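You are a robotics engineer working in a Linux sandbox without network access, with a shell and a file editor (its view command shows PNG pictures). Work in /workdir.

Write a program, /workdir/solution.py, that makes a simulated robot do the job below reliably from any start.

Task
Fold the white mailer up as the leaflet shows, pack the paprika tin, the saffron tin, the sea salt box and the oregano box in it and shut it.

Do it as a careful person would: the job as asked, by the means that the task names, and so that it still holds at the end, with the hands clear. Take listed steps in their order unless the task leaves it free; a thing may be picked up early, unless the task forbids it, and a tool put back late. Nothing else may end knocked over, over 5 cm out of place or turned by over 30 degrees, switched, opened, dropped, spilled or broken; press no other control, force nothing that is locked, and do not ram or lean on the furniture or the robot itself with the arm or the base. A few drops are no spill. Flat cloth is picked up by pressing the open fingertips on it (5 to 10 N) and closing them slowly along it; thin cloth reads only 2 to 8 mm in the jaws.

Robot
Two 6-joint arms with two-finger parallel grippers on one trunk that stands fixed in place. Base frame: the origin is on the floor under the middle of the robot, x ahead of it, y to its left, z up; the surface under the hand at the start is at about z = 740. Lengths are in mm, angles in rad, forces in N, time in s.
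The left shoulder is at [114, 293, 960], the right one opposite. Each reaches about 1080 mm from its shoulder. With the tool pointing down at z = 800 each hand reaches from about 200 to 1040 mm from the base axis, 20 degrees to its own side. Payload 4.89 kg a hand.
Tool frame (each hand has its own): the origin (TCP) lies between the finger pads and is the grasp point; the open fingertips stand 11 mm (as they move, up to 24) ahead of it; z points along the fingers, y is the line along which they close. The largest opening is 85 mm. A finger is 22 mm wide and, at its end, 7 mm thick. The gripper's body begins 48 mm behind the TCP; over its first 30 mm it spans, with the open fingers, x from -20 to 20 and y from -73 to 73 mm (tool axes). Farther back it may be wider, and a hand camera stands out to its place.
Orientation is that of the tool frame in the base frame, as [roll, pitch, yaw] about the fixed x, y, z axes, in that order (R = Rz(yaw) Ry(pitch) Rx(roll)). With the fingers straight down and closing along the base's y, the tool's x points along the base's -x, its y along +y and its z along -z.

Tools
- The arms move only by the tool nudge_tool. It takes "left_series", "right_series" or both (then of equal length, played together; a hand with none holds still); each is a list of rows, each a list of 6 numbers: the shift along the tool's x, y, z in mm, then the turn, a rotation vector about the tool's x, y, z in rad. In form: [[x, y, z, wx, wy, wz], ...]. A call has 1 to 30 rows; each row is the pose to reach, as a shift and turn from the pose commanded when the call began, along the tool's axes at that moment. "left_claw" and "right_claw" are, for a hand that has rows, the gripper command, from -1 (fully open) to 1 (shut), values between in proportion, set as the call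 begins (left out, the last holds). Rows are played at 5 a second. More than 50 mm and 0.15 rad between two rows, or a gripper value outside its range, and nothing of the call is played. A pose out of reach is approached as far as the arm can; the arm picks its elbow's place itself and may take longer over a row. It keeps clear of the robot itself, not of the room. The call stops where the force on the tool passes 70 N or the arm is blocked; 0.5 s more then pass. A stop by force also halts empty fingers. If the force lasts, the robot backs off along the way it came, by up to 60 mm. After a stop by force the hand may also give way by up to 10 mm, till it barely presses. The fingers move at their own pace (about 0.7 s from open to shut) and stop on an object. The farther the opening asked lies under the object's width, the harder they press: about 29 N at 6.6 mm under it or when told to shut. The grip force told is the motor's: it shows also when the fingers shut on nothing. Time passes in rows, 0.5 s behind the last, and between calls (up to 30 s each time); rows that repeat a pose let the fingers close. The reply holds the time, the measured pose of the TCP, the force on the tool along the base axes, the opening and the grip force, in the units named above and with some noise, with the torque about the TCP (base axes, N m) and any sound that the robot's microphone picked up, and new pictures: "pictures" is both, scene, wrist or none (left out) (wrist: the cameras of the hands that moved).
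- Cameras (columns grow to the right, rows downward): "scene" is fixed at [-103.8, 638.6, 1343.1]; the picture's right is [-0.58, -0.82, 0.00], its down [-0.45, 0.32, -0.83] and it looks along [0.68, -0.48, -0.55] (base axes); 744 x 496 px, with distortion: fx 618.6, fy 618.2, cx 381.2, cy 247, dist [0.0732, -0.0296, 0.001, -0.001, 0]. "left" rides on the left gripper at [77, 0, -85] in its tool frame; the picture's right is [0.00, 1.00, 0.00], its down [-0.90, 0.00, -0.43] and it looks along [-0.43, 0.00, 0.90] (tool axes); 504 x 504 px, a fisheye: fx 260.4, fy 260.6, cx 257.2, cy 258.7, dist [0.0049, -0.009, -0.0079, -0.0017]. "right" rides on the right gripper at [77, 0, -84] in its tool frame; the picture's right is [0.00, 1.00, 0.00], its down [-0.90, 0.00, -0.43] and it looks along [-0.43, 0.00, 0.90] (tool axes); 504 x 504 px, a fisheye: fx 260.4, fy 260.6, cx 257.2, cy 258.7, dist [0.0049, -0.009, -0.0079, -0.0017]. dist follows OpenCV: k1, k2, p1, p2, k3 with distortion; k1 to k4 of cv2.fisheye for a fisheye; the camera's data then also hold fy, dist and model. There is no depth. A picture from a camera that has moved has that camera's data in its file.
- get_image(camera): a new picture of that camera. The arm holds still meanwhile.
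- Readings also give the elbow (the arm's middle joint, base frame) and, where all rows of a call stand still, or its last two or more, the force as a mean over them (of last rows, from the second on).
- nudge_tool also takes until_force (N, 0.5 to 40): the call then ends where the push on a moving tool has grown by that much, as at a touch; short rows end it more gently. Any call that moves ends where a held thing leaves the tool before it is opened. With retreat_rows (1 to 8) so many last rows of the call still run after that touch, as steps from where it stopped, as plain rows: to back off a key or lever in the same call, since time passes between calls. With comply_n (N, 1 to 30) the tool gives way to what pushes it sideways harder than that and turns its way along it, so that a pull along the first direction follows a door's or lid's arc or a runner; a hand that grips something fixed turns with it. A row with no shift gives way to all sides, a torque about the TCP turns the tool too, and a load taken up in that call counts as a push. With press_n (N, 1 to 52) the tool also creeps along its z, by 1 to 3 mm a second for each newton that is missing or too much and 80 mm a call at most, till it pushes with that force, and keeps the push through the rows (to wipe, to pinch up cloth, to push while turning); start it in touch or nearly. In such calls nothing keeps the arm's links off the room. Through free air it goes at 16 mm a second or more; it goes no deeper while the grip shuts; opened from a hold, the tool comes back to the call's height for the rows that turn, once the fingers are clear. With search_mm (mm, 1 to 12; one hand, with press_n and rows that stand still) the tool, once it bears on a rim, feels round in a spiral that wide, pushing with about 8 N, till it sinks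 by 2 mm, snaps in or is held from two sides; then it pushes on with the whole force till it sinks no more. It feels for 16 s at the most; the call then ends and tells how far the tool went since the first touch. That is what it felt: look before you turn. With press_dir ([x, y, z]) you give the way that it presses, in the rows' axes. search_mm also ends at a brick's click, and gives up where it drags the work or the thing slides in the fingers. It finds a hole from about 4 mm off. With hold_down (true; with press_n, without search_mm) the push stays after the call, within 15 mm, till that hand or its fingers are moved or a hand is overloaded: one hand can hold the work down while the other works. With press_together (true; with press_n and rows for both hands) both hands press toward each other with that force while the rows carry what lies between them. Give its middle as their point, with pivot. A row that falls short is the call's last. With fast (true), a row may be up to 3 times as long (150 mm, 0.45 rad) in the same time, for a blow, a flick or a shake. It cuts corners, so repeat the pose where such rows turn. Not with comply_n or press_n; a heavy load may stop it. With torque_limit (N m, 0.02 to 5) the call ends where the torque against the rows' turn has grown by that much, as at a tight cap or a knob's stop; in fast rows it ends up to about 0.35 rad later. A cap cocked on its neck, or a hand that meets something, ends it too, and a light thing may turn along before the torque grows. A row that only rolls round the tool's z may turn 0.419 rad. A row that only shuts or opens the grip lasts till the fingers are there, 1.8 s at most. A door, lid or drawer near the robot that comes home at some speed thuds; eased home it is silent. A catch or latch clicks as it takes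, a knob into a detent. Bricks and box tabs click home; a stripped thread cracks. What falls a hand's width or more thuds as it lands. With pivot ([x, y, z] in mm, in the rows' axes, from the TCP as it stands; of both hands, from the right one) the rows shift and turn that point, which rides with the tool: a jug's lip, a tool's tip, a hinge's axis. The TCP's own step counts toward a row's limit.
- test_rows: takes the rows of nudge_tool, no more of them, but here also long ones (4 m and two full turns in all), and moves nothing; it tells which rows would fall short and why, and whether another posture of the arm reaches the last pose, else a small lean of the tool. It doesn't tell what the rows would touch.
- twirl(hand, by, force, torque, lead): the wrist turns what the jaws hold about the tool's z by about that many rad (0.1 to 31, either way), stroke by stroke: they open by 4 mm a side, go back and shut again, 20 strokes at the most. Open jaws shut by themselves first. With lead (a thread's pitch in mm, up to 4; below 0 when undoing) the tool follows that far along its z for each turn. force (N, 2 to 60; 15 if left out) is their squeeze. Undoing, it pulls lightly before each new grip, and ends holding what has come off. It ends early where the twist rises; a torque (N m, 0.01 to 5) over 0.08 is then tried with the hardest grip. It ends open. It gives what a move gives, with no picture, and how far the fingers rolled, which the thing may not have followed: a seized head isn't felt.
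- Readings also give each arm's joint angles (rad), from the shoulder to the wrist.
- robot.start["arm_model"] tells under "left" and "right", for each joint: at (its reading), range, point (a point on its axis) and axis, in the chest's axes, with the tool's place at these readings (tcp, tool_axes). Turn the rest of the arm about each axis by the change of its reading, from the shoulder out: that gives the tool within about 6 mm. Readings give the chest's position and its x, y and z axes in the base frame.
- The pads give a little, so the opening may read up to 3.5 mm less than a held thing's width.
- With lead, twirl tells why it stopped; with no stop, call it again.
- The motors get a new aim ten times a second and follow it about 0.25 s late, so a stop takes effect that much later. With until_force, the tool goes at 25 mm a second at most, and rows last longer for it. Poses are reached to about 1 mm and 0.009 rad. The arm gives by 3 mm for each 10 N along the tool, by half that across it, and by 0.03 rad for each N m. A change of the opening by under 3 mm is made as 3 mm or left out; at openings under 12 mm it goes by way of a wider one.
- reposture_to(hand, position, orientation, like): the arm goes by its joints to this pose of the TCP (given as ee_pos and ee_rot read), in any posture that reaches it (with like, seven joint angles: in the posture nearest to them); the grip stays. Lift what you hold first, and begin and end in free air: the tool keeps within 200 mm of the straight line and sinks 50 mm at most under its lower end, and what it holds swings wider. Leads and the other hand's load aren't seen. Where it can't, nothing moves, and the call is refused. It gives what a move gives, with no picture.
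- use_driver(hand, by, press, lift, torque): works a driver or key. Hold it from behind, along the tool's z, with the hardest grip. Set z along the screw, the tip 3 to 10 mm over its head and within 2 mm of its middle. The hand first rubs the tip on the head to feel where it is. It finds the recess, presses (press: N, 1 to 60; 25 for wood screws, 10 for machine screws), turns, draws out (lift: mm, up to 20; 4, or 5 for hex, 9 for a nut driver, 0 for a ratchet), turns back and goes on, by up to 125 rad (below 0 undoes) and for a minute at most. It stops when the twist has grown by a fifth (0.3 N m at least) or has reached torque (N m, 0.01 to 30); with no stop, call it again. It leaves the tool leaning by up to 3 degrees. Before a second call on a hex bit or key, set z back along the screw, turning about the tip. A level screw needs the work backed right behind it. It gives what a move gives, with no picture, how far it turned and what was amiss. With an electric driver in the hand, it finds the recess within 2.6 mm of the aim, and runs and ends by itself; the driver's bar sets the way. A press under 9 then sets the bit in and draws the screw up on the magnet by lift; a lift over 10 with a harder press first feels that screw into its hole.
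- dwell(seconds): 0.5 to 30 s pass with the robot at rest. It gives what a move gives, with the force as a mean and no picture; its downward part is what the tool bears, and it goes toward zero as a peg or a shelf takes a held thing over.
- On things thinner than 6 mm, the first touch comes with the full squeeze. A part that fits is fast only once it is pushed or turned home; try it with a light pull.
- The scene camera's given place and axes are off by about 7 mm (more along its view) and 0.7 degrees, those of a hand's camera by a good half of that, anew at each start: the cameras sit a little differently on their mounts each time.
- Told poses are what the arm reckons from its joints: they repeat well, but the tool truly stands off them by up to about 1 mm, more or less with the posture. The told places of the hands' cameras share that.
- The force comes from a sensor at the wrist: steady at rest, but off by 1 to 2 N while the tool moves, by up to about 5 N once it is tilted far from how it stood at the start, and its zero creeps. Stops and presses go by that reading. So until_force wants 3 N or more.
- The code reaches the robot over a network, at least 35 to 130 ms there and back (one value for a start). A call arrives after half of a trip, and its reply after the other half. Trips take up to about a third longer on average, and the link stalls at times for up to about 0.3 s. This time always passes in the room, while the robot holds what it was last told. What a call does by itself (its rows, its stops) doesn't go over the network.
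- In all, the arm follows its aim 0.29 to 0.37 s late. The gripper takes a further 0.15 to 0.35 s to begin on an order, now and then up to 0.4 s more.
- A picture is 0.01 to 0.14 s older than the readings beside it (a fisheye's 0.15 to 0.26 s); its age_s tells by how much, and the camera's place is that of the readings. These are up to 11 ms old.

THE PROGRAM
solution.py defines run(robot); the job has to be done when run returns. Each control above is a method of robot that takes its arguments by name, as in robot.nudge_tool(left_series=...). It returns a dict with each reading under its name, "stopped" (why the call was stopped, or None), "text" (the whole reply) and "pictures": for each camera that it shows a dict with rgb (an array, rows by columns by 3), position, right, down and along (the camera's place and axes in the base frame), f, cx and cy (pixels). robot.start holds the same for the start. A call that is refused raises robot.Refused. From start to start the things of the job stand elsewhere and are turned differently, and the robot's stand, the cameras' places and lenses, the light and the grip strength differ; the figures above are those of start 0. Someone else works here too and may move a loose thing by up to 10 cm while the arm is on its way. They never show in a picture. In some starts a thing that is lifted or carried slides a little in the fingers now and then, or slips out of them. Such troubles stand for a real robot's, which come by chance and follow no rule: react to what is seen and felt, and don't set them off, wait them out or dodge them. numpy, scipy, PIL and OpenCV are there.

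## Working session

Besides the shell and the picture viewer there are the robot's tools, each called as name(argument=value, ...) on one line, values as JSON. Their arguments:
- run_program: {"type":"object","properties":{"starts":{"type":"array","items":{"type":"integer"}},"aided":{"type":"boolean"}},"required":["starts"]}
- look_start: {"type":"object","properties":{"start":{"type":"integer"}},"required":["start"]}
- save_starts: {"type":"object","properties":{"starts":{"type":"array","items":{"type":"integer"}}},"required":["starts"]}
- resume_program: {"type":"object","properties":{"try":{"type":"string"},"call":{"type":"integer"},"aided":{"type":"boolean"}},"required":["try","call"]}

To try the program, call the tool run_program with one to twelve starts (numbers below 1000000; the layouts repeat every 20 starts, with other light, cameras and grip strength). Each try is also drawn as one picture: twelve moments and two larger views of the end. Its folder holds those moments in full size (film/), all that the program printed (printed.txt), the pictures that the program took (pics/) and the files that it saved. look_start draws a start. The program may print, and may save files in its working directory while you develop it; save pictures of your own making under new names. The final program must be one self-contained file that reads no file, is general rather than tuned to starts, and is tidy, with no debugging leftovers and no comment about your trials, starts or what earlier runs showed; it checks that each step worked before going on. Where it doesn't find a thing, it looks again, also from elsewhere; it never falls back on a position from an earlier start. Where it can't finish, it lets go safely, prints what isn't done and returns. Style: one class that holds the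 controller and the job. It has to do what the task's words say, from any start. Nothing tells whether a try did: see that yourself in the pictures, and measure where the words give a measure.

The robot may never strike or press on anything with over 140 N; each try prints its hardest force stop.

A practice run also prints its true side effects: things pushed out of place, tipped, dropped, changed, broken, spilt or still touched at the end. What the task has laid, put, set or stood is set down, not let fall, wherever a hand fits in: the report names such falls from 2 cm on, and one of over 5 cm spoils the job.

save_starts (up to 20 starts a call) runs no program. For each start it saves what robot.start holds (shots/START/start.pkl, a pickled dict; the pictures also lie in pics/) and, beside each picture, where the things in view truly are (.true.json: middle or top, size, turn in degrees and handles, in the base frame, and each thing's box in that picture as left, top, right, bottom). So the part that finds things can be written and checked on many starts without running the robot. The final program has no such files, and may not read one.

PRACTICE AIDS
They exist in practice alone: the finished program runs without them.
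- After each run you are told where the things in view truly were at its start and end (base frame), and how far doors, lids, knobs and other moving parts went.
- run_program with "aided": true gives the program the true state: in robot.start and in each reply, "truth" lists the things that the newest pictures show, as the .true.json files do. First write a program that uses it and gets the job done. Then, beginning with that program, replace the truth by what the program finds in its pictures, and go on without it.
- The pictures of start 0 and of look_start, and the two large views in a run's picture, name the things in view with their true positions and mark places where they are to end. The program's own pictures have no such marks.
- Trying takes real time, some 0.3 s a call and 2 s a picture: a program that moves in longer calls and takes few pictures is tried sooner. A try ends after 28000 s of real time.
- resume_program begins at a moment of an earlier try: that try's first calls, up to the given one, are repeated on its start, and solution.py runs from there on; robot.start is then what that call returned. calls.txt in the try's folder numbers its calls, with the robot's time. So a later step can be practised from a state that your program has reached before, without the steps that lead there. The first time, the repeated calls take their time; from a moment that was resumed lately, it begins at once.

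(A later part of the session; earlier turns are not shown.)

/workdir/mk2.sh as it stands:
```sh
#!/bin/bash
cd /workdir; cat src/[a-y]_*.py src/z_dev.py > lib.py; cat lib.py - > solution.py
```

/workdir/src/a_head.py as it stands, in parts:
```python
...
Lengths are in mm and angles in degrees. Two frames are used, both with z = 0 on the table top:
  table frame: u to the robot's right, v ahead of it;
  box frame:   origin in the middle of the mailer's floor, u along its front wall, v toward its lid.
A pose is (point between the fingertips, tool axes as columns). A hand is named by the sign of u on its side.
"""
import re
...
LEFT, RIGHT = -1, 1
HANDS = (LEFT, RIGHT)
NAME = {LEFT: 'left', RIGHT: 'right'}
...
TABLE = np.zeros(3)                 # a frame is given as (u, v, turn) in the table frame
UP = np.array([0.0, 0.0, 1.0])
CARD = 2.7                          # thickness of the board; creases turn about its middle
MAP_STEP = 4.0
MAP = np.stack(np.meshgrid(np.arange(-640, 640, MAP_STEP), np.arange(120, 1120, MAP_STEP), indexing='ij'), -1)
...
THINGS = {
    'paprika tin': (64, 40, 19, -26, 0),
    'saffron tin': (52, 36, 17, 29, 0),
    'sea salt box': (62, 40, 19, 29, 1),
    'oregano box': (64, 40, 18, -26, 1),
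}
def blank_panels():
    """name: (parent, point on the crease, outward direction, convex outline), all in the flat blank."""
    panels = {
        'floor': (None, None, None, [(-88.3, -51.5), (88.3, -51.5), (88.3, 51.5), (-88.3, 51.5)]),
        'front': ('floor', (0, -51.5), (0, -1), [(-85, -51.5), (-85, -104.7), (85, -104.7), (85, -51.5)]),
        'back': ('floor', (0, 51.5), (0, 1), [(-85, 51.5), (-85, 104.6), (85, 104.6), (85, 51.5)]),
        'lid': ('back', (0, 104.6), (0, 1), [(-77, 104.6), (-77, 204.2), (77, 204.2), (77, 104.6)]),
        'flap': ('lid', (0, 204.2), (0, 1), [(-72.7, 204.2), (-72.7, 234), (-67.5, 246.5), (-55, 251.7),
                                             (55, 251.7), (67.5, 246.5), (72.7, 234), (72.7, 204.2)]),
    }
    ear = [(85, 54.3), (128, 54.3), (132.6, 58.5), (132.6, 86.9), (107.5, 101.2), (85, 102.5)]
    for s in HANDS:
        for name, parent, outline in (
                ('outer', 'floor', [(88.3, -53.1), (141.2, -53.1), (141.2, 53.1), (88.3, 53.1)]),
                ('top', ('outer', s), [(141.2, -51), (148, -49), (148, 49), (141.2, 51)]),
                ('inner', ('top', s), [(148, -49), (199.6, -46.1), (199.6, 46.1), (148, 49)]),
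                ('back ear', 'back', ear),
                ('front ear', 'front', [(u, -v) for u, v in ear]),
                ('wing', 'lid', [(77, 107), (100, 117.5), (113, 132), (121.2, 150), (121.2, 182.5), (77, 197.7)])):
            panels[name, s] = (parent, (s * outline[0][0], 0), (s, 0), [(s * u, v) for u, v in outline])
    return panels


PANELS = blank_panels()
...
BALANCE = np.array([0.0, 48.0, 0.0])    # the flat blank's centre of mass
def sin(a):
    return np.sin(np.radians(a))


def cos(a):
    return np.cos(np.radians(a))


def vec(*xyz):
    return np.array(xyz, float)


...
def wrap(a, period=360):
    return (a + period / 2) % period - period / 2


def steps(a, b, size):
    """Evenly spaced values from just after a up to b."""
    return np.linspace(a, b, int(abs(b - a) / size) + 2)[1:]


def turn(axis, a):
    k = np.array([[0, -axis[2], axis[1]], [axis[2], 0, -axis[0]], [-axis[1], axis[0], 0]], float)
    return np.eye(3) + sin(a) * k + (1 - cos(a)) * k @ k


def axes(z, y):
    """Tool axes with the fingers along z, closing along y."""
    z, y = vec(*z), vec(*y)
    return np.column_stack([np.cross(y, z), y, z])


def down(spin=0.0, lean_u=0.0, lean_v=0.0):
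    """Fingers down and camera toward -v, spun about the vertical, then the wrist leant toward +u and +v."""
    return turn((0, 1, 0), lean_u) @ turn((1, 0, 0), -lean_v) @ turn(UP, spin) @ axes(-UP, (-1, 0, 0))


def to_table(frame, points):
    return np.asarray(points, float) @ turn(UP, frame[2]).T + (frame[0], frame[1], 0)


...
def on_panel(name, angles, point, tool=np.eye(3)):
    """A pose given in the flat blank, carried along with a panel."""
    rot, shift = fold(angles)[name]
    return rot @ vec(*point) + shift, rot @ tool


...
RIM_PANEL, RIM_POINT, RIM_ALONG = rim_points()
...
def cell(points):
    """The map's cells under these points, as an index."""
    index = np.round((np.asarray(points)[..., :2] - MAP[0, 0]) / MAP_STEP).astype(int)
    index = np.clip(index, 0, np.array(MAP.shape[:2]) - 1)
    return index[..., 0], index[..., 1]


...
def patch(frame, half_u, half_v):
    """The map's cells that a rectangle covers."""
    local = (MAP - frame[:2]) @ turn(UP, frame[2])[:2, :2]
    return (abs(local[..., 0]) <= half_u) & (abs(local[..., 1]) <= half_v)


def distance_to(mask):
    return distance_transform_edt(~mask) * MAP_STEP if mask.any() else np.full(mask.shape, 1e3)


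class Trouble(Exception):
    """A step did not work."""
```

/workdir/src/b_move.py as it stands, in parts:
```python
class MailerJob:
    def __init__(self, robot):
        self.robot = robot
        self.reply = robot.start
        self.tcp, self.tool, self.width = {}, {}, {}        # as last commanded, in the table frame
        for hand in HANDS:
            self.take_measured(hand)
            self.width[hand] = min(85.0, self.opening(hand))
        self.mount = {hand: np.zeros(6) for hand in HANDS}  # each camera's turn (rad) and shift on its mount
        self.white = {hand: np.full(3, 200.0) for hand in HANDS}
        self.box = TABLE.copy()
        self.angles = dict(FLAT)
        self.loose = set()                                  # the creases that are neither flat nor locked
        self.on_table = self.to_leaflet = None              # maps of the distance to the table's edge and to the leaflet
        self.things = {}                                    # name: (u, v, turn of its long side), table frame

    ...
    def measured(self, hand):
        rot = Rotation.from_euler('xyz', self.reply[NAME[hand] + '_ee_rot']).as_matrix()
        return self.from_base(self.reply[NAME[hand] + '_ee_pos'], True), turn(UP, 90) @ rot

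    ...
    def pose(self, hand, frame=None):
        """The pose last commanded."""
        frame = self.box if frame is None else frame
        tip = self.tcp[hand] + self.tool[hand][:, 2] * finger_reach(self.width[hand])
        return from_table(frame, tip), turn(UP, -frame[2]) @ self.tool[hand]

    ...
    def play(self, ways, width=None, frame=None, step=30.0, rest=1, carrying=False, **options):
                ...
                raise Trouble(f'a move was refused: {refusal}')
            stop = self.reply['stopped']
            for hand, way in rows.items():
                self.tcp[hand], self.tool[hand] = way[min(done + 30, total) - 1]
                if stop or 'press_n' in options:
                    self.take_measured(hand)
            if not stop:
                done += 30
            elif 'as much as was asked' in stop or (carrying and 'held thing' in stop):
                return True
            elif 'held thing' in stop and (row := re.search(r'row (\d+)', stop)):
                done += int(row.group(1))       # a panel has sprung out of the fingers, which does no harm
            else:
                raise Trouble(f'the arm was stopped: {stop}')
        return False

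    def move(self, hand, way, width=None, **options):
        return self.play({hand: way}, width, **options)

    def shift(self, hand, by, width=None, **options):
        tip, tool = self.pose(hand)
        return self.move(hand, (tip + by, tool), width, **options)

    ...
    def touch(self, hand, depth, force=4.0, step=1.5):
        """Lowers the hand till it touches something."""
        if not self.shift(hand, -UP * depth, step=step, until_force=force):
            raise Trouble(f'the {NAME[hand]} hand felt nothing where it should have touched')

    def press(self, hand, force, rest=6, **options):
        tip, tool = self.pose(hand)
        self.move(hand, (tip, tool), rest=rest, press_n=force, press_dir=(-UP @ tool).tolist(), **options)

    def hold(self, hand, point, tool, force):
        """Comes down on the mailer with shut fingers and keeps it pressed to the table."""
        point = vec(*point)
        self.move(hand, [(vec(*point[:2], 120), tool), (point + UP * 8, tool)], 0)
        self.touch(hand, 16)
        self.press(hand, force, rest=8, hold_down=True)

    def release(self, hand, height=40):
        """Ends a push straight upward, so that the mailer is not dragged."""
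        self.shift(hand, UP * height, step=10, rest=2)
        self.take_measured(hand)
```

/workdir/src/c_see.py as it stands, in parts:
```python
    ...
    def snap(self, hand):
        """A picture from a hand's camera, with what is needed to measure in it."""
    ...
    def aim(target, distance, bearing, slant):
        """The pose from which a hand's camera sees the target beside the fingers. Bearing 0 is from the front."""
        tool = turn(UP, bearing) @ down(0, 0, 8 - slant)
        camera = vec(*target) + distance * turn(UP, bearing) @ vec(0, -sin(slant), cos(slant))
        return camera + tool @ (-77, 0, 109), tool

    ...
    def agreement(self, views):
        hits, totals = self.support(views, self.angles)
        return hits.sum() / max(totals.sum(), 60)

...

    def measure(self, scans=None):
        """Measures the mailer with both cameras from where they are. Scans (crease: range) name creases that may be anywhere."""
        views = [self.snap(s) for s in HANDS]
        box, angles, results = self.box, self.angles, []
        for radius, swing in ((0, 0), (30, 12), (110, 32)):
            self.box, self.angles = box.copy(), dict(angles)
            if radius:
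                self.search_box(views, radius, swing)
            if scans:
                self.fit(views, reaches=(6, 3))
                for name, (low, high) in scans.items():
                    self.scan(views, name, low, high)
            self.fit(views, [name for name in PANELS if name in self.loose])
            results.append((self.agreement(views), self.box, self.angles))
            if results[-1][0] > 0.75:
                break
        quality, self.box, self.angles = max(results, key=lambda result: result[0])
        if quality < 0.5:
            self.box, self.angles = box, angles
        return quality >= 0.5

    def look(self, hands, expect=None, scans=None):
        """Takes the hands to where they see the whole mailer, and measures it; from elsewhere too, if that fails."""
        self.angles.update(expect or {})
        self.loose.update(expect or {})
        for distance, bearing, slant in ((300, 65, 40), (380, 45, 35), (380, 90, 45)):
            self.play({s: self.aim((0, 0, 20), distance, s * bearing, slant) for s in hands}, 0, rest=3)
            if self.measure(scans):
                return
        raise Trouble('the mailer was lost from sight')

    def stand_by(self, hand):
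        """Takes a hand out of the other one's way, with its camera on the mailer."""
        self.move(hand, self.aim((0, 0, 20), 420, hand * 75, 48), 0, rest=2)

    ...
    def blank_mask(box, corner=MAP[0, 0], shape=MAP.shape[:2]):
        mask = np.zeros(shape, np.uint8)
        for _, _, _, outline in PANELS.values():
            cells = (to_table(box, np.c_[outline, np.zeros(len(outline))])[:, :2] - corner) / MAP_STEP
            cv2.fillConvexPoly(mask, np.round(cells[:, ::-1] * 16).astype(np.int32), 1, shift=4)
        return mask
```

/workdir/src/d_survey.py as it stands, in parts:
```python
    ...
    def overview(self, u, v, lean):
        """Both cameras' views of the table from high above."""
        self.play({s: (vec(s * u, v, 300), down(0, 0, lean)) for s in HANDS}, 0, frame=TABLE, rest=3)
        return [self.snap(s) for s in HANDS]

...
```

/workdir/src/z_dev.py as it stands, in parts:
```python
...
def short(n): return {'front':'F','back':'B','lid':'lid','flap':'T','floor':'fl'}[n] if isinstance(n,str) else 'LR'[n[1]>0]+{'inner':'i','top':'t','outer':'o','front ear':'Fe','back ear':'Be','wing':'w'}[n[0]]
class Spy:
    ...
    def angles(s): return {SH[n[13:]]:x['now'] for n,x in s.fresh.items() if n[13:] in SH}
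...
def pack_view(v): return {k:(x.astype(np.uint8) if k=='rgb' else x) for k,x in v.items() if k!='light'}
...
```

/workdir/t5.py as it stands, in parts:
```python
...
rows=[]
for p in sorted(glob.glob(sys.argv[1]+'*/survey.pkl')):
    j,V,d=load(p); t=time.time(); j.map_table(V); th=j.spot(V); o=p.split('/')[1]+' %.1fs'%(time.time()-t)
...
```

View /workdir/v/a.png

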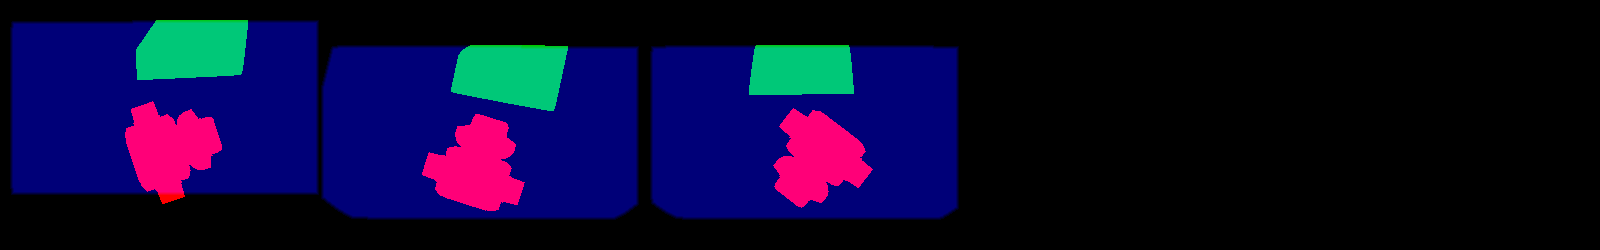

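```bash
cd /workdir && python3 - <<'EOF'
s=open('src/c_see.py').read()
s=s.replace('''    def measure(self, scans=None):
        """Measures the mailer with both cameras from where they are. Scans (crease: range) name creases that may be anywhere."""
        views = [self.snap(s) for s in HANDS]
''','''    def measure(self, views, scans=None):
        """Measures the mailer; tells whether it was seen. Scans (crease: range) name creases that may be anywhere."""
''')
s=s.replace('''            if self.measure(scans):
                return
''','''            views = [self.snap(s) for s in HANDS]
            if self.measure(views, scans):
                return views
''')
open('src/c_see.py','w').write(s)
s=open('src/a_head.py').read()
s=s.replace('''def distance_to(mask):''','''def overlap(a, size_a, b, size_b):
    """Whether two rectangles overlap, each given by its frame and its size along u and v."""
    first, second = (((float(f[0]), float(f[1])), tuple(map(float, size)), float(f[2])) for f, size in ((a, size_a), (b, size_b)))
    return cv2.rotatedRectangleIntersection(first, second)[0] != cv2.INTERSECT_NONE


def distance_to(mask):''')
open('src/a_head.py','w').write(s)
s=open('src/b_move.py').read()
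s=s.replace('''table frame

    # ---''','''table frame
        self.packed = []

    # ---''')
open('src/b_move.py','w').write(s)
EOF
cat > src/e_things.py <<'EOF'

    def find(self, name):
        """Looks over the whole table for a thing that is not where it was last seen."""
        for place in ((260, 540, 0), (400, 440, 0), (260, 680, -10), (110, 480, 0)):
            found = self.spot(self.overview(*place))
            self.things.update({k: v for k, v in found.items() if k not in self.packed})
            if name in found:
                return
        raise Trouble(f'the {name} was not found')

    def hand_for(self, name):
        return RIGHT if self.things[name][0] > self.box[0] else LEFT

    def free_grip(self, name, lengthwise=True):
        """A spin, the side between the fingers and an opening that leave the neighbours alone, or None."""
        place = self.things[name]
        length, width = THINGS[name][:2]
        for spin, side in ((place[2], width), (wrap(place[2] + 90, 180), length))[:1 + lengthwise]:
            for room in (18, 9):
                if not any(overlap((*place[:2], spin), (side + room + 32, 27), other, THINGS[k][1::-1])
                           for k, other in self.things.items() if k != name and k not in self.packed):
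                    return spin, side, side + room
        return None

    def pick(self, hand, name, lengthwise=True):
        """Looks at a thing from just above it, takes it and lifts it clear of the others. Tells whether it holds it."""
        for _ in range(4):
            place, grip = self.things[name], self.free_grip(name, lengthwise)
            if grip is None:
                return False
            spin, side, opening = grip
            tip, tool = self.pose(hand, TABLE)
            way = [(vec(*place[:2], 62), down(spin))]
            if np.linalg.norm(tip[:2] - place[:2]) > 40:
                way.insert(0, (vec(*place[:2], max(tip[2] - 60, 120)), down(spin)))
            self.move(hand, way, 75, frame=TABLE, rest=3)
            seen = self.spot([self.snap(hand)], place).get(name)
            if seen is None:
                self.move(hand, (vec(*place[:2], 230), down(spin)), frame=TABLE)
                self.find(name)
                return False
            self.things[name] = seen
            if np.linalg.norm(seen[:2] - place[:2]) < 10 and abs(wrap(seen[2] - place[2], 180)) < 12:
                break
        else:
            return False
        tool = down(spin + wrap(seen[2] - place[2], 180))
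        self.move(hand, (vec(*seen[:2], 45), tool), opening, frame=TABLE, rest=3)
        if not self.move(hand, (vec(*seen[:2], GRIP_HEIGHT), tool), frame=TABLE, step=5, until_force=10):
            self.grip(hand, side - 8, rest=5)
            if abs(self.opening(hand) - side + 1.5) < 4 and self.carry(hand, [(vec(*seen[:2], GRIP_HEIGHT + 25), tool)], TABLE, 8):
                return True
        self.let_go(hand, opening)
        return False

    def carry(self, hand, way, frame=None, step=22):
        """Tells whether the thing is still in the fingers at the end of the way."""
        before = self.opening(hand)
        return not self.move(hand, way, frame=frame, step=step, carrying=True) and self.opening(hand) > before - 3

    def set_down(self, hand, name, side, depth):
        """Lowers the thing till it rests, and lets go of it."""
        self.shift(hand, -UP * depth, step=2.5, until_force=4, carrying=True)
        self.let_go(hand, side + 6)

    def let_go(self, hand, opening):
        self.grip(hand, opening)
        tip, tool = self.pose(hand)
        self.move(hand, (vec(*tip[:2], max(tip[2], 75)), tool), step=15)

    def park(self, name, keep_out):
        """Sets a thing down at the nearest free place outside the mapped area."""
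        hand = self.hand_for(name)
        self.stand_by(-hand)
        if not self.pick(hand, name):
            return
        free = (distance_to(keep_out) > 48) & (self.on_table > 60) & (self.to_leaflet > 90)
        free &= (hand * MAP[..., 0] > 100) & (abs(MAP[..., 0]) < 540) & (MAP[..., 1] > 300) & (MAP[..., 1] < 800)
        for other, place in self.things.items():
            if other != name and other not in self.packed:
                free &= np.linalg.norm(MAP - place[:2], axis=-1) > 105
        here = self.things[name][:2]
        goal = MAP[free][np.linalg.norm(MAP[free] - here, axis=-1).argmin()] if free.any() else here
        side = self.width[hand] + 8
        spin = 0 if side == THINGS[name][1] else hand * 90
        if self.carry(hand, [(vec(*goal, GRIP_HEIGHT + z), down(spin)) for z in (25, 10)], TABLE):
            self.things[name] = vec(*goal, 0)
            self.set_down(hand, name, side, 16)
        else:
            self.let_go(hand, side + 6)
            self.find(name)

    # ------------------------------------------------------------------ making room

    def clearance(self, box):
        """How far the flat blank at this pose is from the leaflet."""
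        return self.to_leaflet[cell(to_table(box, RIM_POINT))].min()

    def work_place(self):
        """Square before the robot, clear of the leaflet, with table under the fingers at the front wall's edge."""
        def merit(v):
            box = vec(0, v, 0)
            return min(self.clearance(box), self.on_table[cell(to_table(box, (0, -105, 0)))], 26) - abs(v - 520) / 100
        return vec(0, max(np.arange(340, 700, MAP_STEP), key=merit), 0)

    def plan_slide(self, goal):
        """Poses that lead the blank to the goal, drawn back from the leaflet where it would swing into it."""
        start, end = to_table(self.box, BALANCE), to_table(goal, BALANCE)
        count = int(max(np.linalg.norm(end - start) / 15, abs(self.box[2]) / 5)) + 2
        path = []
        for k in np.linspace(0, 1, count + 1)[1:]:
            spin = self.box[2] * (1 - k)
            box = np.r_[(start + (end - start) * k - turn(UP, spin) @ BALANCE)[:2], spin]
            while self.clearance(box) < min(18, self.clearance(goal)):
                box[1] -= 2
            path.append(box)
        return [self.box] + path

    def slide(self, path):
        """Presses a fingertip of each hand on the blank and carries it along the path."""
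        middle = (path[0][2] + path[-1][2]) / 2
        back = turn(UP, -middle)

        def at(s, box, z):
            return to_table(box, BALANCE + back @ (s * 75, 0, z)), turn(UP, box[2]) @ back @ down(s * 60, s * 12)

        for z in (120, 14):
            self.play({s: at(s, path[0], z) for s in HANDS}, 0, frame=TABLE)
        depth = {}
        for s in HANDS:
            self.touch(s, 16)
            depth[s] = self.pose(s)[0][2] - 1.5
        self.play({s: [at(s, box, depth[s]) for box in path] for s in HANDS}, frame=TABLE, step=8, rest=2)
        self.play({s: at(s, path[-1], 50) for s in HANDS}, frame=TABLE, step=10)
        self.box = path[-1]

    def work_area(self, path):
        """The part of the table that the blank sweeps on this path, and that the hands need for folding at its end."""
        swept = np.any([self.blank_mask(box) for box in path], 0)
        final = distance_to(self.blank_mask(path[-1]) > 0) < 40
        return (distance_to(swept) < 16) | final | patch(path[-1], 305, 50)

    def make_room(self):
        """Moves the things out of the way and slides the blank to the work place."""
        goal = self.work_place()
        for _ in range(12):
            for name in THINGS:
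                if name not in self.things:
                    self.find(name)
            miss = abs(self.box - goal)
            placed = miss[0] < 20 and miss[1] < 6 and miss[2] < 3
            path = [self.box] if placed else self.plan_slide(goal)
            area = self.work_area(path)
            in_the_way = [name for name, place in self.things.items()
                          if (patch(place, THINGS[name][1] / 2, THINGS[name][0] / 2) & area).any()]
            for name in sorted(in_the_way, key=lambda name: -abs(self.things[name][0])):
                self.park(name, area)
            if not in_the_way:
                if placed:
                    return
                strokes = int(abs(self.box[2]) / 76) + 1
                self.slide(path[:(len(path) - 1) // strokes + 1])
            views = self.overview(250, self.box[1] + 70, 0)
            self.things.update(self.spot(views))
            if not self.measure(views):
                self.look(HANDS)
        raise Trouble('the blank could not be brought to a clear place')

EOF
sed -i 's/^MAP_STEP = 4.0/GRIP_HEIGHT = 8.0                   # of the fingertips over the underside of a thing that they take\nMAP_STEP = 4.0/' src/a_head.py
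cat > src/f_fold.py <<'EOF'
    # ------------------------------------------------------------------ folding the tray

    def prise(self, hand, pivot, out, length, preload, angle):
        """Presses a fingertip against the cut edge of a flat panel and lifts the edge by friction."""
        pivot, out = vec(*pivot, 0), vec(*out, 0)
        tool = down(np.degrees(np.arctan2(out[0], -out[1])))
        beside = pivot + out * (length + 17)
        self.move(hand, [(beside + UP * z, tool) for z in (110, 40, 5)], 0, rest=2)
        idle = self.force(hand)
        self.touch(hand, 9, force=3, step=0.7)
        start, lead = self.pose(hand)[0] - out * 6 + UP * 0.6, preload * 0.3
        self.move(hand, [(start + out * 5, tool), (start - out * lead, tool)], step=3, rest=2)
        for _ in range(4):
            force = self.force(hand) - idle
            if -1.5 < force @ out - preload < 2.5 and force[2] < 3.5:
                break
            more = np.clip((preload - force @ out) * 0.35, -3, 3)
            lead += more
            self.shift(hand, -out * more + UP * max(0, force[2] - 0.5) * 0.2, step=2, rest=2)
        crept = (self.tip(hand) - start) @ out
        radius, hinge = length - lead - crept, start + out * (crept - length)
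        rises = np.r_[1, 2.5, 4.5, 7, 10, np.arange(14, np.radians(angle) * length, 6)]
        self.move(hand, [(hinge + out * (radius * cos(a) + CARD / 2 * sin(a)) + UP * radius * sin(a), tool)
                         for a in np.r_[np.degrees(rises / length), angle]], rest=2)
        self.move(hand, (hinge + out * (length + 8) + UP * length * 0.6, tool), step=6)
        self.box = np.r_[to_table(self.box, out * crept)[:2], self.box[2]]

    def push_over(self, hand, pivot, out, length, angle, twice=False):
        """Gets a fingertip under a lifted panel and folds it well past upright, so that it springs back to standing."""
        pivot, out = vec(*pivot, 0.5), vec(*out, 0)
        tool = down(np.degrees(np.arctan2(out[0], -out[1])))

        def at(a):
            if a > 90:
                return pivot + out * (11 + (length - 11) * cos(a) + CARD / 2 * sin(a)) + UP * ((length - 11) * sin(a) - CARD * cos(a)), tool
            radius = length - np.interp(a, (50, 85), (2, 0))
            return pivot + out * (11 + radius * cos(a) + CARD / 2 * sin(a)) + UP * max(0, radius * sin(a) - 11), tool

        beside = pivot + out * (length + 15)
        height = max(self.pose(hand)[0][2], 30)
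        self.move(hand, [(beside + UP * height, tool), (beside + UP * 3, tool)] + [at(a) for a in steps(12, angle, 6)], 0,
                  rest=20 if twice else 2)
        if twice:
            self.move(hand, [at(a) for a in np.r_[steps(angle, 95, 6), steps(95, angle, 6)]], rest=20)
        way = [at(a) for a in steps(angle, 0.58 * angle - 15, 6)]
        self.move(hand, way + [(way[-1][0] + out * 8 + UP * 70, tool)])

    def stand_up(self, name, pivot, out, length, preload, angle, enough, twice=False):
        for _ in range(4):
            if self.angles[name] < 15:
                self.prise(RIGHT, pivot, out, length, preload, 50)
            self.push_over(RIGHT, pivot, out, length, angle, twice)
            self.look([RIGHT], {name: 0.58 * angle}, {name: (0, 92)})
            if self.angles[name] > enough:
                return
        raise Trouble(f'a panel would not stand up: {name}')

    def fold_front(self):
        self.stand_by(RIGHT)
        self.hold(LEFT, (-5, 14, 6), down(0, -20, 20), 35)
        self.look([RIGHT])
        self.stand_up('front', (12, -51.5), (0, -1), 53.2, 13, 135, 66, twice=True)

    def crank_back(self):
        """Pinches the back wall's raised ear and turns the wall up by it."""
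        ear = ('back ear', RIGHT)
        wall0, ear0 = self.angles['back'], self.angles[ear]
        tool = axes((-cos(40), -sin(40), 0), UP)

        def at(wall, back=0):
            swing = np.interp(wall, (20, 90, 135), (ear0, 0, -12)) if wall0 < 20 else np.interp(wall, (wall0, 135), (ear0, -12))
            return on_panel(ear, {'back': wall, ear: swing}, vec(106, 76, CARD / 2) - tool[:, 2] * back, tool)

        self.move(RIGHT, [at(wall0, 120), at(wall0, 50)], 22)
        self.move(RIGHT, at(wall0), step=12)
        self.grip(RIGHT, 0, rest=5)
        self.move(RIGHT, [at(a) for a in steps(wall0, 134, 6)], rest=20)
        self.move(RIGHT, [at(a) for a in np.r_[steps(134, 95, 6), steps(95, 134, 6)]], rest=20)
        self.move(RIGHT, [at(a) for a in steps(134, 82, 6)])
        self.grip(RIGHT, 22)
        self.move(RIGHT, [at(82, 60), at(82, 130)])

    def fold_back(self):
        ear = ('back ear', RIGHT)
        for _ in range(3):
            if self.angles['back'] < 20 and self.angles[ear] < 50:
                self.stand_up(ear, (85, 72), (1, 0), 47.6, 6, 130, 50)
            self.release(LEFT)
            self.hold(LEFT, (-15, -28, 4), down(0, -10, 0), 30)
            self.look([RIGHT])
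            self.crank_back()
            self.look([RIGHT], {'back': 73, 'lid': -29, ear: 8}, {'back': (0, 90), 'lid': (-50, 2), ear: (0, 72)})
            if self.angles['back'] > 60:
                return
        raise Trouble('the back wall would not stand up')

    def turn_ear(self, s, wall):
        """Pushes an ear in and far past square, so that it springs back to about square."""
        name, side, rest = (wall + ' ear', s), 1 if wall == 'back' else -1, self.angles[wall]

        def at(a, gap=0):
            tool = down(0, s * np.interp(a, (0, 150), (45, 25)), np.interp(a, (20, 110), (0, -18 * (side > 0))))
            spot = s * np.interp(a, (0, 80, 152), (119, 111, 126)), side * np.interp(a, (0, 80), (71, 67)), 0
            point, panel = on_panel(name, {wall: np.interp(a, (0, 60), (rest, 86)), name: a}, spot)
            away = -panel[:, 2]
            return point + away * (gap + 11 * abs(away @ tool[:, 0]) + 7 * abs(away @ tool[:, 1])), tool

        point, tool = at(0, 14)
        self.move(s, [(point + offset, tool) for offset in ((s * 55, -side * 20, 110), (s * 45, 0, 60), (s * 25, 0, 0), (0, 0, 0))], 0)
        self.move(s, [at(a) for a in np.linspace(0, 152, 16)], rest=8)
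        way = [at(a, 8) for a in range(142, 69, -10)]
        self.move(s, way + [(way[-1][0] + (s * 35, 0, 50), way[-1][1])])

    def fold_ears(self, s):
        walls = ['back', 'front']
        for _ in range(3):
            for wall in walls:
                self.turn_ear(s, wall)
            ears = [(wall + ' ear', s) for wall in walls]
            self.look([s], dict.fromkeys(ears, 79), dict.fromkeys(ears, (0, 100)))
            walls = [wall for wall in walls if self.angles[wall + ' ear', s] < 62]
            if not walls:
                return
        raise Trouble(f'the {NAME[s]} ears would not stay in')

    @staticmethod
    def jaws(s, u, z, lean, width):
        """The pose of open jaws at a side wall that puts the outer finger's tip at (u, z)."""
        return vec(s * (u - width / 2 * cos(lean)), 0, z + width / 2 * sin(lean)), down(0, s * lean)

    def lift_side(self, s):
        """Lifts the end of a side strip, gets a finger under it and creases it so that it stays half up."""
        outer, top, inner = ('outer', s), ('top', s), ('inner', s)

        def at(a):
            return self.jaws(s, 88.3 + 97.5 * cos(a), CARD / 2 + 97.5 * sin(a), 50, 44)

        def end_height():
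            return on_panel(inner, self.angles, (s * 199.6, 0, 0))[0][2]

        for _ in range(5):
            if end_height() < 7.5:
                self.prise(s, (s * 144.6, 0), (s, 0), 57.7, 8, 45)
                self.shift(s, (s * 10, 0, 60))
                self.look([s], {inner: 10, top: 3}, {inner: (0, 28)})
            if end_height() >= 7.5:
                self.move(s, [self.jaws(s, u, z, 50, 44) for u, z in ((230, 130), (222, 40), (212, 6.5))], 44)
                self.move(s, self.jaws(s, 186, 6.5, 50, 44), step=5)
                self.move(s, [at(a) for a in steps(0, 100, 6)], rest=8)
                self.move(s, [at(a) for a in steps(100, 55, 10)] + [self.jaws(s, 215, z, 50, 44) for z in (90, 150)])
                self.look([s], {outer: 43}, {outer: (0, 60)})
                if self.angles[outer] > 30:
                    return
        raise Trouble(f'the {NAME[s]} side would not lift')

    def draw_walls(self):
        """Squeezes the left ears together, which pulls front and back wall upright, and holds the box down by them."""
        tool = down(-90)
        self.move(LEFT, [(vec(-110, 0, 140), tool), (vec(-90, 0, 90), tool), (vec(-90, 0, 63), tool)], 60, rest=2)
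        self.touch(LEFT, 16, step=1)
        for width in (50, 40, 30):
            self.press(LEFT, 7, rest=3)
            self.move(LEFT, (vec(-90, 0, self.pose(LEFT)[0][2] - 3.5), tool), width, rest=3)
        self.press(LEFT, 16, hold_down=True)
        self.shift(LEFT, UP * 4.5, 37, rest=4)

    def roll_side(self, s):
        """Raises the outer wall against the ears, rolls the inner wall over them and squeezes its tab to the slot."""
        def at(a, width):
            radius = np.interp(a, (40, 90), (92, 87))
            return self.jaws(s, 91.3 + radius * cos(a) + width / 2, radius * sin(a) - 1.65 - width * 0.866, 60, width)

        point, tool = at(21, 28)
        self.move(s, [(point + offset, tool) for offset in ((s * 40, 0, 140), (s * 40, 0, 0), (0, 0, 0))], 28)
        self.move(s, [at(a, 28) for a in steps(21, 60, 7)])
        self.move(s, [at(a, 44) for a in steps(60, 90, 7)], 44)
        self.move(s, [self.jaws(s, 90.3, 46, lean, 44) for lean in (60, 45)], step=6)
        for width in (36, 28):
            self.move(s, self.jaws(s, 90.3, 46, 45, width), width, rest=3)
        self.move(s, [self.jaws(s, 90.3, z, lean, 28) for z, lean in ((46, 30), (44, 15), (40, 5), (33, 0))], step=4)
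        self.move(s, [self.jaws(s, 90.3, z, 0, 34) for z in (25, 6)], 34, step=4, rest=2)
        for _ in range(8):
            width = self.opening(s)
            if width < 11:
                break
            self.move(s, self.jaws(s, 90, 6, 0, max(9.5, width - 5)), max(0, width - 7), rest=3)
        self.grip(s, 14, rest=5)
        self.grip(s, 25)
        self.move(s, (vec(s * 85, 0, 72), down()), step=15)

    def seat_side(self, s):
        """Presses the wall's top down, which takes its tab home."""
        self.grip(s, 0, rest=3)
        self.move(s, (vec(s * 82, 0, 62), down()))
        self.touch(s, 12, step=1)
        self.press(s, 15)
        self.release(s, 60)
        self.look([s], {('outer', s): 90, ('top', s): 95, ('inner', s): 84, 'front': 90, 'back': 89.5,
                        ('front ear', s): 89, ('back ear', s): 89})

    def hold_floor(self, hand, force=30):
        self.hold(hand, (hand * 35, -4, 6), down(hand * 90, hand * 18), force)

    def swap_holder(self, hand, force=30):
        self.release(-hand, 60)
        self.stand_by(-hand)
        self.hold_floor(hand, force)
        self.look([-hand])

    def fold_sides(self):
        self.release(LEFT)
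        self.hold_floor(LEFT)
        self.fold_ears(RIGHT)
        self.lift_side(RIGHT)
        self.swap_holder(RIGHT)
        self.fold_ears(LEFT)
        self.lift_side(LEFT)

    def lock_sides(self):
        self.release(RIGHT, 60)
        self.stand_by(RIGHT)
        self.look([LEFT])
        self.draw_walls()
        self.look([RIGHT], {'front': 89, 'back': 89, ('outer', LEFT): 33})
        self.roll_side(RIGHT)
        self.seat_side(RIGHT)
        self.swap_holder(RIGHT, 25)
        self.roll_side(LEFT)
        self.release(RIGHT, 60)
        self.stand_by(RIGHT)
        self.seat_side(LEFT)
        self.loose = {'lid'}

EOF
cat > src/g_shut.py <<'EOF'
    # ------------------------------------------------------------------ packing

    def pack(self, name):
        _, width, _, u, layer = THINGS[name]
        level = CARD + 18.5 * layer
        for _ in range(6):
            hand = self.hand_for(name)
            self.stand_by(-hand)
            if self.free_grip(name, lengthwise=False) is None:
                self.park(name, patch(self.box, 140, 120))
            if not self.pick(hand, name, lengthwise=False):
                continue
            tip, tool = self.pose(hand)
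            beside = vec(hand * 150, 0, tip[2])
            over = GRIP_HEIGHT + 69
            way = [(beside, down()), (vec(hand * 135, 0, over), down()), (vec(u, 0, over), down())]
            if self.carry(hand, way) and self.carry(hand, [(vec(u, 0, level + GRIP_HEIGHT + 12), down())], step=10):
                self.set_down(hand, name, width, 18)
                self.packed.append(name)
                self.move(hand, (vec(hand * 30, 0, 150), down()))
                self.look([hand])
                return
            self.let_go(hand, width + 6)
            self.shift(hand, UP * 120)
            self.find(name)
        raise Trouble(f'the {name} could not be packed')

    # ------------------------------------------------------------------ shutting

    def fold_wings(self):
        """Pinches both wings and turns them in, then squeezes each against the lid so that it stays square."""
        lid = dict(self.angles)

        def tool(s, slant):
            return axes((-s * cos(slant), -sin(slant), 0), (0, 0, s))

        def pinch(s, a, back=0):
            return on_panel(('wing', s), {**lid, ('wing', s): a}, vec(s * 104, 166, CARD / 2) - tool(s, 80)[:, 2] * back, tool(s, 80))

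        def astride(s, u, lift, v=160):
            return on_panel('lid', lid, (s * u, v, CARD / 2 + lift), tool(s, 55))

        def both(way, width=None, **options):
            self.play({s: way(s) for s in HANDS}, width, **options)

        both(lambda s: [(vec(s * 130, 50, 240), down(s * 90)), pinch(s, 0, 60)], 24)
        both(lambda s: pinch(s, 0), step=12)
        both(lambda s: pinch(s, 0), 0, rest=5)
        both(lambda s: [pinch(s, a) for a in steps(0, 105, 10)], rest=6)
        both(lambda s: [pinch(s, a) for a in steps(105, 58, 10)])
        both(lambda s: pinch(s, 58), 20, rest=4)
        both(lambda s: pinch(s, 58, 50), step=12)
        both(lambda s: [astride(s, 135, 7, 215), astride(s, 125, 7)], 30)
        both(lambda s: astride(s, 62, 7), step=6)
        for width, lift in ((20, 5), (7, 2)):
            both(lambda s: astride(s, 60, lift), width, rest=8)
        both(lambda s: astride(s, 60, 7), 34, rest=4)
        both(lambda s: astride(s, 125, 7), step=8)
        both(lambda s: (vec(s * 170, 50, 230), down(s * 90, s * 20, 10)))
        wings = [('wing', s) for s in HANDS]
        self.look(HANDS, dict.fromkeys(wings, 93), dict.fromkeys(wings, (0, 110)))

    def fold_flap(self):
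        """Pinches the tuck flap and creases it."""
        lid, tool = self.angles['lid'], axes((0, -1, 0), -UP)

        def at(a, back=0):
            return on_panel('flap', {**self.angles, 'lid': lid - a / 13.5, 'flap': a}, (-15, 224.2 + back, CARD / 2), tool)

        self.move(LEFT, [(vec(-60, 40, 270), down(-90)), at(0, 70)], 24)
        self.move(LEFT, at(0), step=12)
        self.grip(LEFT, 0, rest=5)
        self.move(LEFT, [at(a) for a in steps(0, 108, 10)], rest=4)
        self.move(LEFT, [at(a) for a in steps(108, 58, 10)])
        self.grip(LEFT, 22)
        self.move(LEFT, at(58, 55), step=12)
        self.look([LEFT], {'flap': 55}, {'flap': (0, 80)})

    @staticmethod
    def finger_on(name, angles, v, lean, width, side, gap=0):
        """The pose of jaws, open along v, whose front (side -1) or rear (side 1) finger bears on a panel's outside."""
        tool = down(-90, 0, lean)
        point, panel = on_panel(name, {'back': 90, **angles}, (0, v, 0))
        away, out = -panel[:, 2], side * vec(0, cos(lean), -sin(lean))
        return point - out * width / 2 + away * (gap - min(0, 7 * out @ away, (14 * out - 8 * tool[:, 2]) @ away)), tool

    def by_flap(self, lid, gap=0):
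        """The front finger on the flap draws the lid over."""
        flap = np.interp(lid, (-30, 0, 14, 34), (55, 62, 69, 85))
        return self.finger_on('flap', {'lid': lid, 'flap': flap}, 232, np.interp(lid, (-30, 0, 34), (30, 22, 2)), 44, -1, gap)

    def by_corner(self, lid, width=36, reach=27):
        """One finger drives the lid while the other keeps the flap bent enough to pass behind the front wall."""
        flap = np.interp(lid, (34, 45, 55, 62, 70), (85, 98, 110, 112, 108))
        along_lid, along_flap = vec(sin(lid), -cos(lid)), vec(-sin(lid + flap), cos(lid + flap))
        front = reach + CARD / 2 * sin(flap / 2) / cos(flap / 2)
        foot = along_lid @ along_flap * front
        span = along_lid * (foot + np.sqrt(foot ** 2 - front ** 2 + width ** 2)) - along_flap * front
        return self.finger_on('flap', {'lid': lid, 'flap': flap}, 204.2 + reach, -np.degrees(np.arctan2(span[1], span[0])), width, -1)

    def tuck(self):
        point, tool = self.by_flap(-30, 15)
        self.move(LEFT, [(vec(-40, 20, 260), down(-90)), (point + (0, -10, 55), tool), (point, tool)], 44)
        self.move(LEFT, [self.by_flap(a) for a in steps(-35, 14, 6)], step=12)
        self.release(RIGHT)
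        self.move(RIGHT, self.aim((0, 0, 40), 340, 80, 55))
        self.move(LEFT, [self.by_flap(a) for a in steps(14, 34, 5)], step=8, rest=2)
        self.angles.update(lid=31, flap=83)
        self.measure([self.snap(s) for s in HANDS])
        tool = down(90, 15, 35)
        self.move(RIGHT, [(vec(150, 70, 160), down(90, 25, 10))] + [(vec(*p), tool) for p in ((60, 100, 110), (0, 80, 50), (0, 61, 40))])
        self.move(LEFT, self.by_corner(34), 36, rest=3)
        self.move(LEFT, [self.by_corner(a) for a in steps(34, 69, 4)], step=5)
        self.move(LEFT, [self.finger_on('lid', {'lid': a}, 168.6, lean, 36, 1)
                         for a, lean in ((71, -20), (73, -5), (76, 0), (80, 0), (85, 5), (90, 5))], step=3)
        self.press(LEFT, 8, rest=10)
        self.release(LEFT, 80)
        self.move(RIGHT, [(vec(0, 85, 55), tool), (vec(60, 100, 130), tool)])
        self.look(HANDS, {'lid': 90, 'flap': 89}, {'lid': (20, 92)})

    def shut(self):
        self.fold_wings()
        self.hold(RIGHT, (76, -22, 61), down(90, 30), 30)
        self.look([LEFT])
        self.fold_flap()
        self.tuck()

EOF
cat >> src/z_dev.py <<'EOF'
import os
class DevJob(MailerJob):
    verbose=True
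    def __init__(s,robot):
        super().__init__(Spy(robot)); s.k=0; s.t0=time.time(); s.last=''
    STATE=('mount','white','box','angles','loose','things','packed','on_table','to_leaflet','width','tcp','tool')
    def state(s): return pickle.loads(pickle.dumps({k:getattr(s,k) for k in s.STATE}))
    def mark(s,tag):
        print(f'== {tag} call {s.robot.n} t={s.reply["time_s"]:.0f} real={time.time()-s.t0:.0f}'); pickle.dump(dict(s.state(),n=s.robot.n),open(f'state_{tag}.pkl','wb'))
    def restore(s,d):
        s.robot.n=d.pop('n'); s.__dict__.update(d)
    def who(s): return '/'.join(f.name for f in traceback.extract_stack()[:-2] if f.name in MailerJob.__dict__ and f.name not in('look','move','measure','work'))[-28:]
    def measure(s,views,scans=None):
        st=s.state(); ok=super().measure(views,scans); A=s.robot.angles(); b=s.robot.box(); s.k+=1
        pickle.dump(dict(st,on_table=None,to_leaflet=None,views=[pack_view(v) for v in views],scans=scans,A=A,tb=b,who=s.who()),open(f'm{s.robot.n:03d}.pkl','wb'))
        o=f'{s.robot.n} {s.who()} q={s.agreement(views):.2f} box={s.box[0]:.0f},{s.box[1]:.0f},{s.box[2]:.0f}'
        if b is not None and max(abs(s.box-b)*[1,1,2])>1.2: o+=' ERR'+str(np.round(s.box-b,1))
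        new={}
        for n in PANELS:
            if n in s.loose or n in A and abs(A[n]-s.angles[n])>3:
                new[n]=round(s.angles[n]); bad=n in A and abs(A[n]-s.angles[n])>3
                if bad or abs(new[n]-getattr(s,'old',{}).get(n,0))>2: o+=f' {short(n)}={new[n]}'+(f'({A[n]:.0f})' if bad else '')
        s.old=new; print(o); return ok
    def pick(s,hand,name,*a,**k):
        r=super().pick(hand,name,*a,**k); print(s.robot.n,s.who(),'pick',name,r,np.round(s.things[name]),round(s.opening(hand),1)); return r
    def play(s,ways,*a,**k):
        r=super().play(ways,*a,**k); stop=s.reply['stopped']
        if stop and 'as much as was asked' not in stop: print(s.robot.n,s.who(),'STOP',stop[:100])
        for l in s.reply['text'].split('\n'):
            if l.startswith('heard') or 'short' in l: print(s.robot.n,s.who(),l[:150])
        for h in ways:
            e=np.linalg.norm(s.measured(h)[0]-s.tcp[h]); f=s.force(h)
            if e>6 or np.linalg.norm(f)>(40 if 'press_n' in k else 22): print(s.robot.n,s.who(),'OFF',NAME[h],round(e,1),np.round(s.tip(h)),np.round(f))
        return r
    def stages(s,first=None,last=None):
        S=[('survey',s.survey),('room',s.make_room),('front',s.fold_front),('back',s.fold_back),('sides',s.fold_sides),('lock',s.lock_sides),('pack',lambda:[s.pack(n) for n in THINGS]),('shut',s.shut)]
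        N=[n for n,_ in S]
        try:
            for n,f in S[N.index(first or N[0]):N.index(last or N[-1])+1]:
                r=f(); s.mark(n)
                if n=='survey': pickle.dump(dict(views=[pack_view(v) for v in r],T=s.robot.T,box=s.box,mount=s.mount,white=s.white),open('survey.pkl','wb'))
        except Exception as e:
            print('FAILED',s.robot.n,traceback.format_exc()[-500:] if not isinstance(e,Trouble) else e)
            for c in ('scene','left','right'): s.robot.get_image(camera=c)
            print({short(k):round(v) for k,v in s.robot.angles().items()})
EOF
./mk2.sh <<'EOF'
def run(robot):
    DevJob(robot).stages()
EOF
python3 -c "import solution"
```

```text
(no output)
```

run_program(starts=[0], aided=true)

```text
start 0: the program ran to its end; ended at 288 s after 126 calls; force stops 0; side effects: kit box is still touched; picture: runs/041_start0/film.png
truly, at the start (base frame, mm): white mailer middle [468.0, 108.0, 741.0], turned -96.0 degrees; paprika tin middle [585.0, 433.0, 749.0], turned -142.0 degrees; white mailer inside top [472.0, 107.0, 743.0], turned -96.0 degrees; saffron tin middle [560.0, -94.0, 748.0], turned -84.0 degrees; sea salt box middle [543.0, -170.0, 749.0], turned 179.0 degrees; oregano box middle [397.0, 443.0, 749.0], turned 154.0 degrees; white mailer left inner wall middle [488.0, 281.0, 741.0], turned to -0.0 degrees (shut 90.0, open 0.0); white mailer left wall top middle [484.0, 252.0, 741.0], turned to -0.0 degrees (shut 90.0, open 0.0); white mailer right back ear middle [532.0, -7.0, 741.0], turned to 0.0 degrees (shut 90.0, open 0.0); white mailer right lid wing middle [612.0, -5.0, 741.0], turned to 0.0 degrees (shut 90.0, open 0.0); white mailer left outer wall middle [481.0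, 222.0, 741.0], turned to -0.0 degrees (shut 90.0, open 0.0); white mailer left front ear middle [404.0, 223.0, 741.0], turned to -0.0 degrees (shut 90.0, open 0.0); white mailer right outer wall middle [455.0, -6.0, 741.0], turned to -0.0 degrees (shut 90.0, open 0.0); white mailer right wall top middle [452.0, -36.0, 741.0], turned to -0.0 degrees (shut 90.0, open 0.0); white mailer right inner wall middle [449.0, -65.0, 741.0], turned to -0.0 degrees (shut 90.0, open 0.0); white mailer back wall middle [546.0, 99.0, 741.0], turned to -0.0 degrees (shut 90.0, open 0.0)
truly, at the end (base frame, mm): white mailer middle [464.0, 8.0, 741.0], turned -90.0 degrees; paprika tin middle [585.0, 433.0, 749.0], turned -142.0 degrees; white mailer inside top [468.0, 8.0, 743.0], turned -90.0 degrees; saffron tin middle [699.0, -189.0, 748.0], turned 0.0 degrees; sea salt box middle [592.0, -208.0, 749.0], turned 179.0 degrees; oregano box middle [397.0, 443.0, 749.0], turned 154.0 degrees; white mailer back wall middle [542.0, 8.0, 741.0], turned to 0.1 degrees (shut 90.0, open 0.0); white mailer front wall middle [386.0, 8.0, 742.0], turned to 0.8 degrees (shut 90.0, open 0.0); white mailer left outer wall middle [464.0, 123.0, 742.0], turned to 0.1 degrees (shut 90.0, open 0.0); white mailer left back ear middle [541.0, 115.0, 742.0], turned to 0.1 degrees (shut 90.0, open 0.0); white mailer right outer wall middle [463.0, -107.0, 742.0], turned to 0.1 degrees (shut 90.0, open 0.0); white mailer right back ear middle [540.0, -99.0, 742.0], turned to 0.1 degrees (shut 90.0, open 0.0); white mailer lid middle [618.0, 8.0, 742.0], turned to -0.1 degrees (shut 90.0, open 0.0); white mailer left wall top middle [464.0, 153.0, 742.0], turned to -0.0 degrees (shut 90.0, open 0.0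); white mailer left front ear middle [388.0, 116.0, 742.0], turned to 0.0 degrees (shut 90.0, open 0.0); white mailer right front ear middle [387.0, -99.0, 742.0], turned to 0.0 degrees (shut 90.0, open 0.0)
truly, parts that move: white mailer left inner wall turns from 90 (shut) to 0 (open) degrees: -0 at the start, -0 to -0 on the way, -0 at the end; white mailer left wall top turns from 90 (shut) to 0 (open) degrees: -0 at the start, -0 to -0 on the way, -0 at the end; white mailer right back ear turns from 90 (shut) to 0 (open) degrees: 0 at the start, 0 to 0.1 on the way, 0.1 at the end; white mailer right lid wing turns from 90 (shut) to 0 (open) degrees: 0 at the start, 0 to 0.3 on the way, 0.3 at the end; white mailer left outer wall turns from 90 (shut) to 0 (open) degrees: -0 at the start, -0 to 0.1 on the way, 0.1 at the end; white mailer left front ear turns from 90 (shut) to 0 (open) degrees: -0 at the start, -0 to -0 on the way, 0 at the end; white mailer right outer wall turns from 90 (shut) to 0 (open) degrees: -0 at the start, -0 to 0.1 on the way, 0.1 at the end; white mailer right wall top turns from 90 (shut) to 0 (open) degrees: -0 at the start, -0 to 1.3 on the way, 1.1 at the end
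== survey call 18 t=17 real=26
25 make_room/park pick sea salt box True [169. 544.   0.] 40.0
36 make_room/park pick saffron tin True [ 91. 559. -85.] 36.0
43 make_room q=0.99 box=-108,469,-6
52 make_room q=1.00 box=-32,463,-3
61 make_room q=1.00 box=-10,460,-1
== room call 61 t=107 real=110
68 fold_front q=0.93 box=-10,460,-1
83 fold_front/stand_up q=0.91 box=-9,463,-1
96 fold_front/stand_up q=0.92 box=-9,464,-1
110 fold_front/stand_up q=0.92 box=-9,464,-1
123 fold_front/stand_up q=0.90 box=-9,465,-0
FAILED 123 a panel would not stand up: front
{'B': 0, 'F': 1, 'Lo': 0, 'LBe': 0, 'Ro': 0, 'RBe': 0, 'lid': 0, 'Lt': 0, 'LFe': 0, 'RFe': 0}
```

View /workdir/runs/041_start0/film.png

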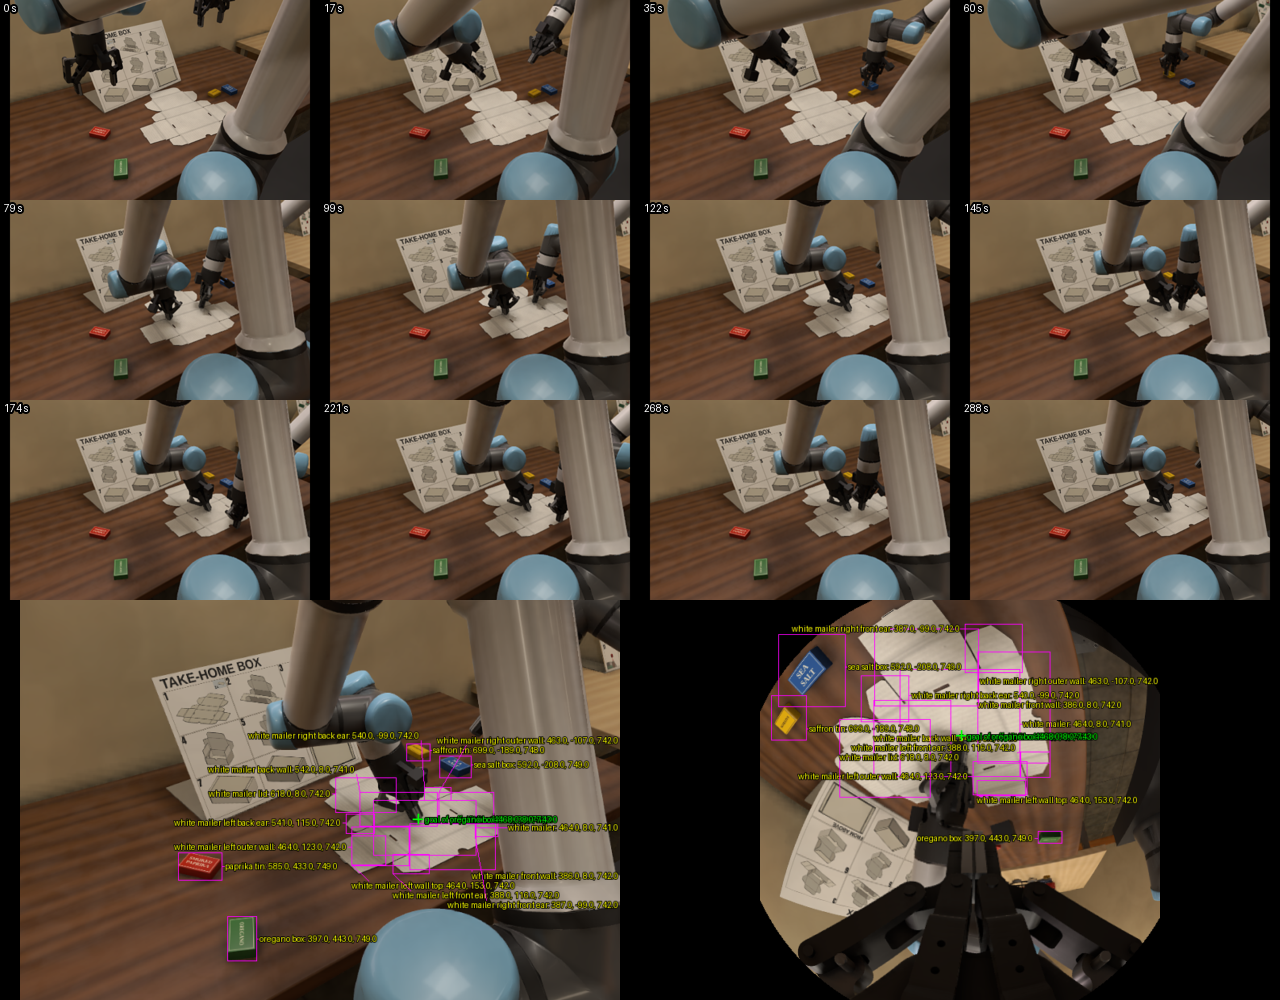

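```bash
cd /workdir; sed -n '60,84p' runs/041_start0/calls.txt | tr '\n' ';'; ls runs/041_start0
```

```text
60 106.7 s get_image;61 106.8 s get_image;62 110.8 s nudge_tool;63 114.5 s nudge_tool;64 116.5 s nudge_tool;65 119.0 s nudge_tool;66 122.1 s nudge_tool;67 122.2 s get_image;68 122.3 s get_image;69 126.8 s nudge_tool;70 129.0 s nudge_tool;71 130.9 s nudge_tool;72 132.1 s nudge_tool;73 133.4 s nudge_tool;74 136.9 s nudge_tool;75 138.8 s nudge_tool;76 145.4 s nudge_tool;77 148.7 s nudge_tool;78 155.4 s nudge_tool;79 156.8 s nudge_tool;80 160.7 s nudge_tool;81 164.2 s nudge_tool;82 164.3 s get_image;83 164.3 s get_image;84 169.5 s nudge_tool;calls.txt
film
film.png
m043.pkl
m052.pkl
m061.pkl
m068.pkl
m083.pkl
m096.pkl
m110.pkl
m123.pkl
pics
printed.txt
solution.py
state_room.pkl
state_survey.pkl
survey.pkl
```

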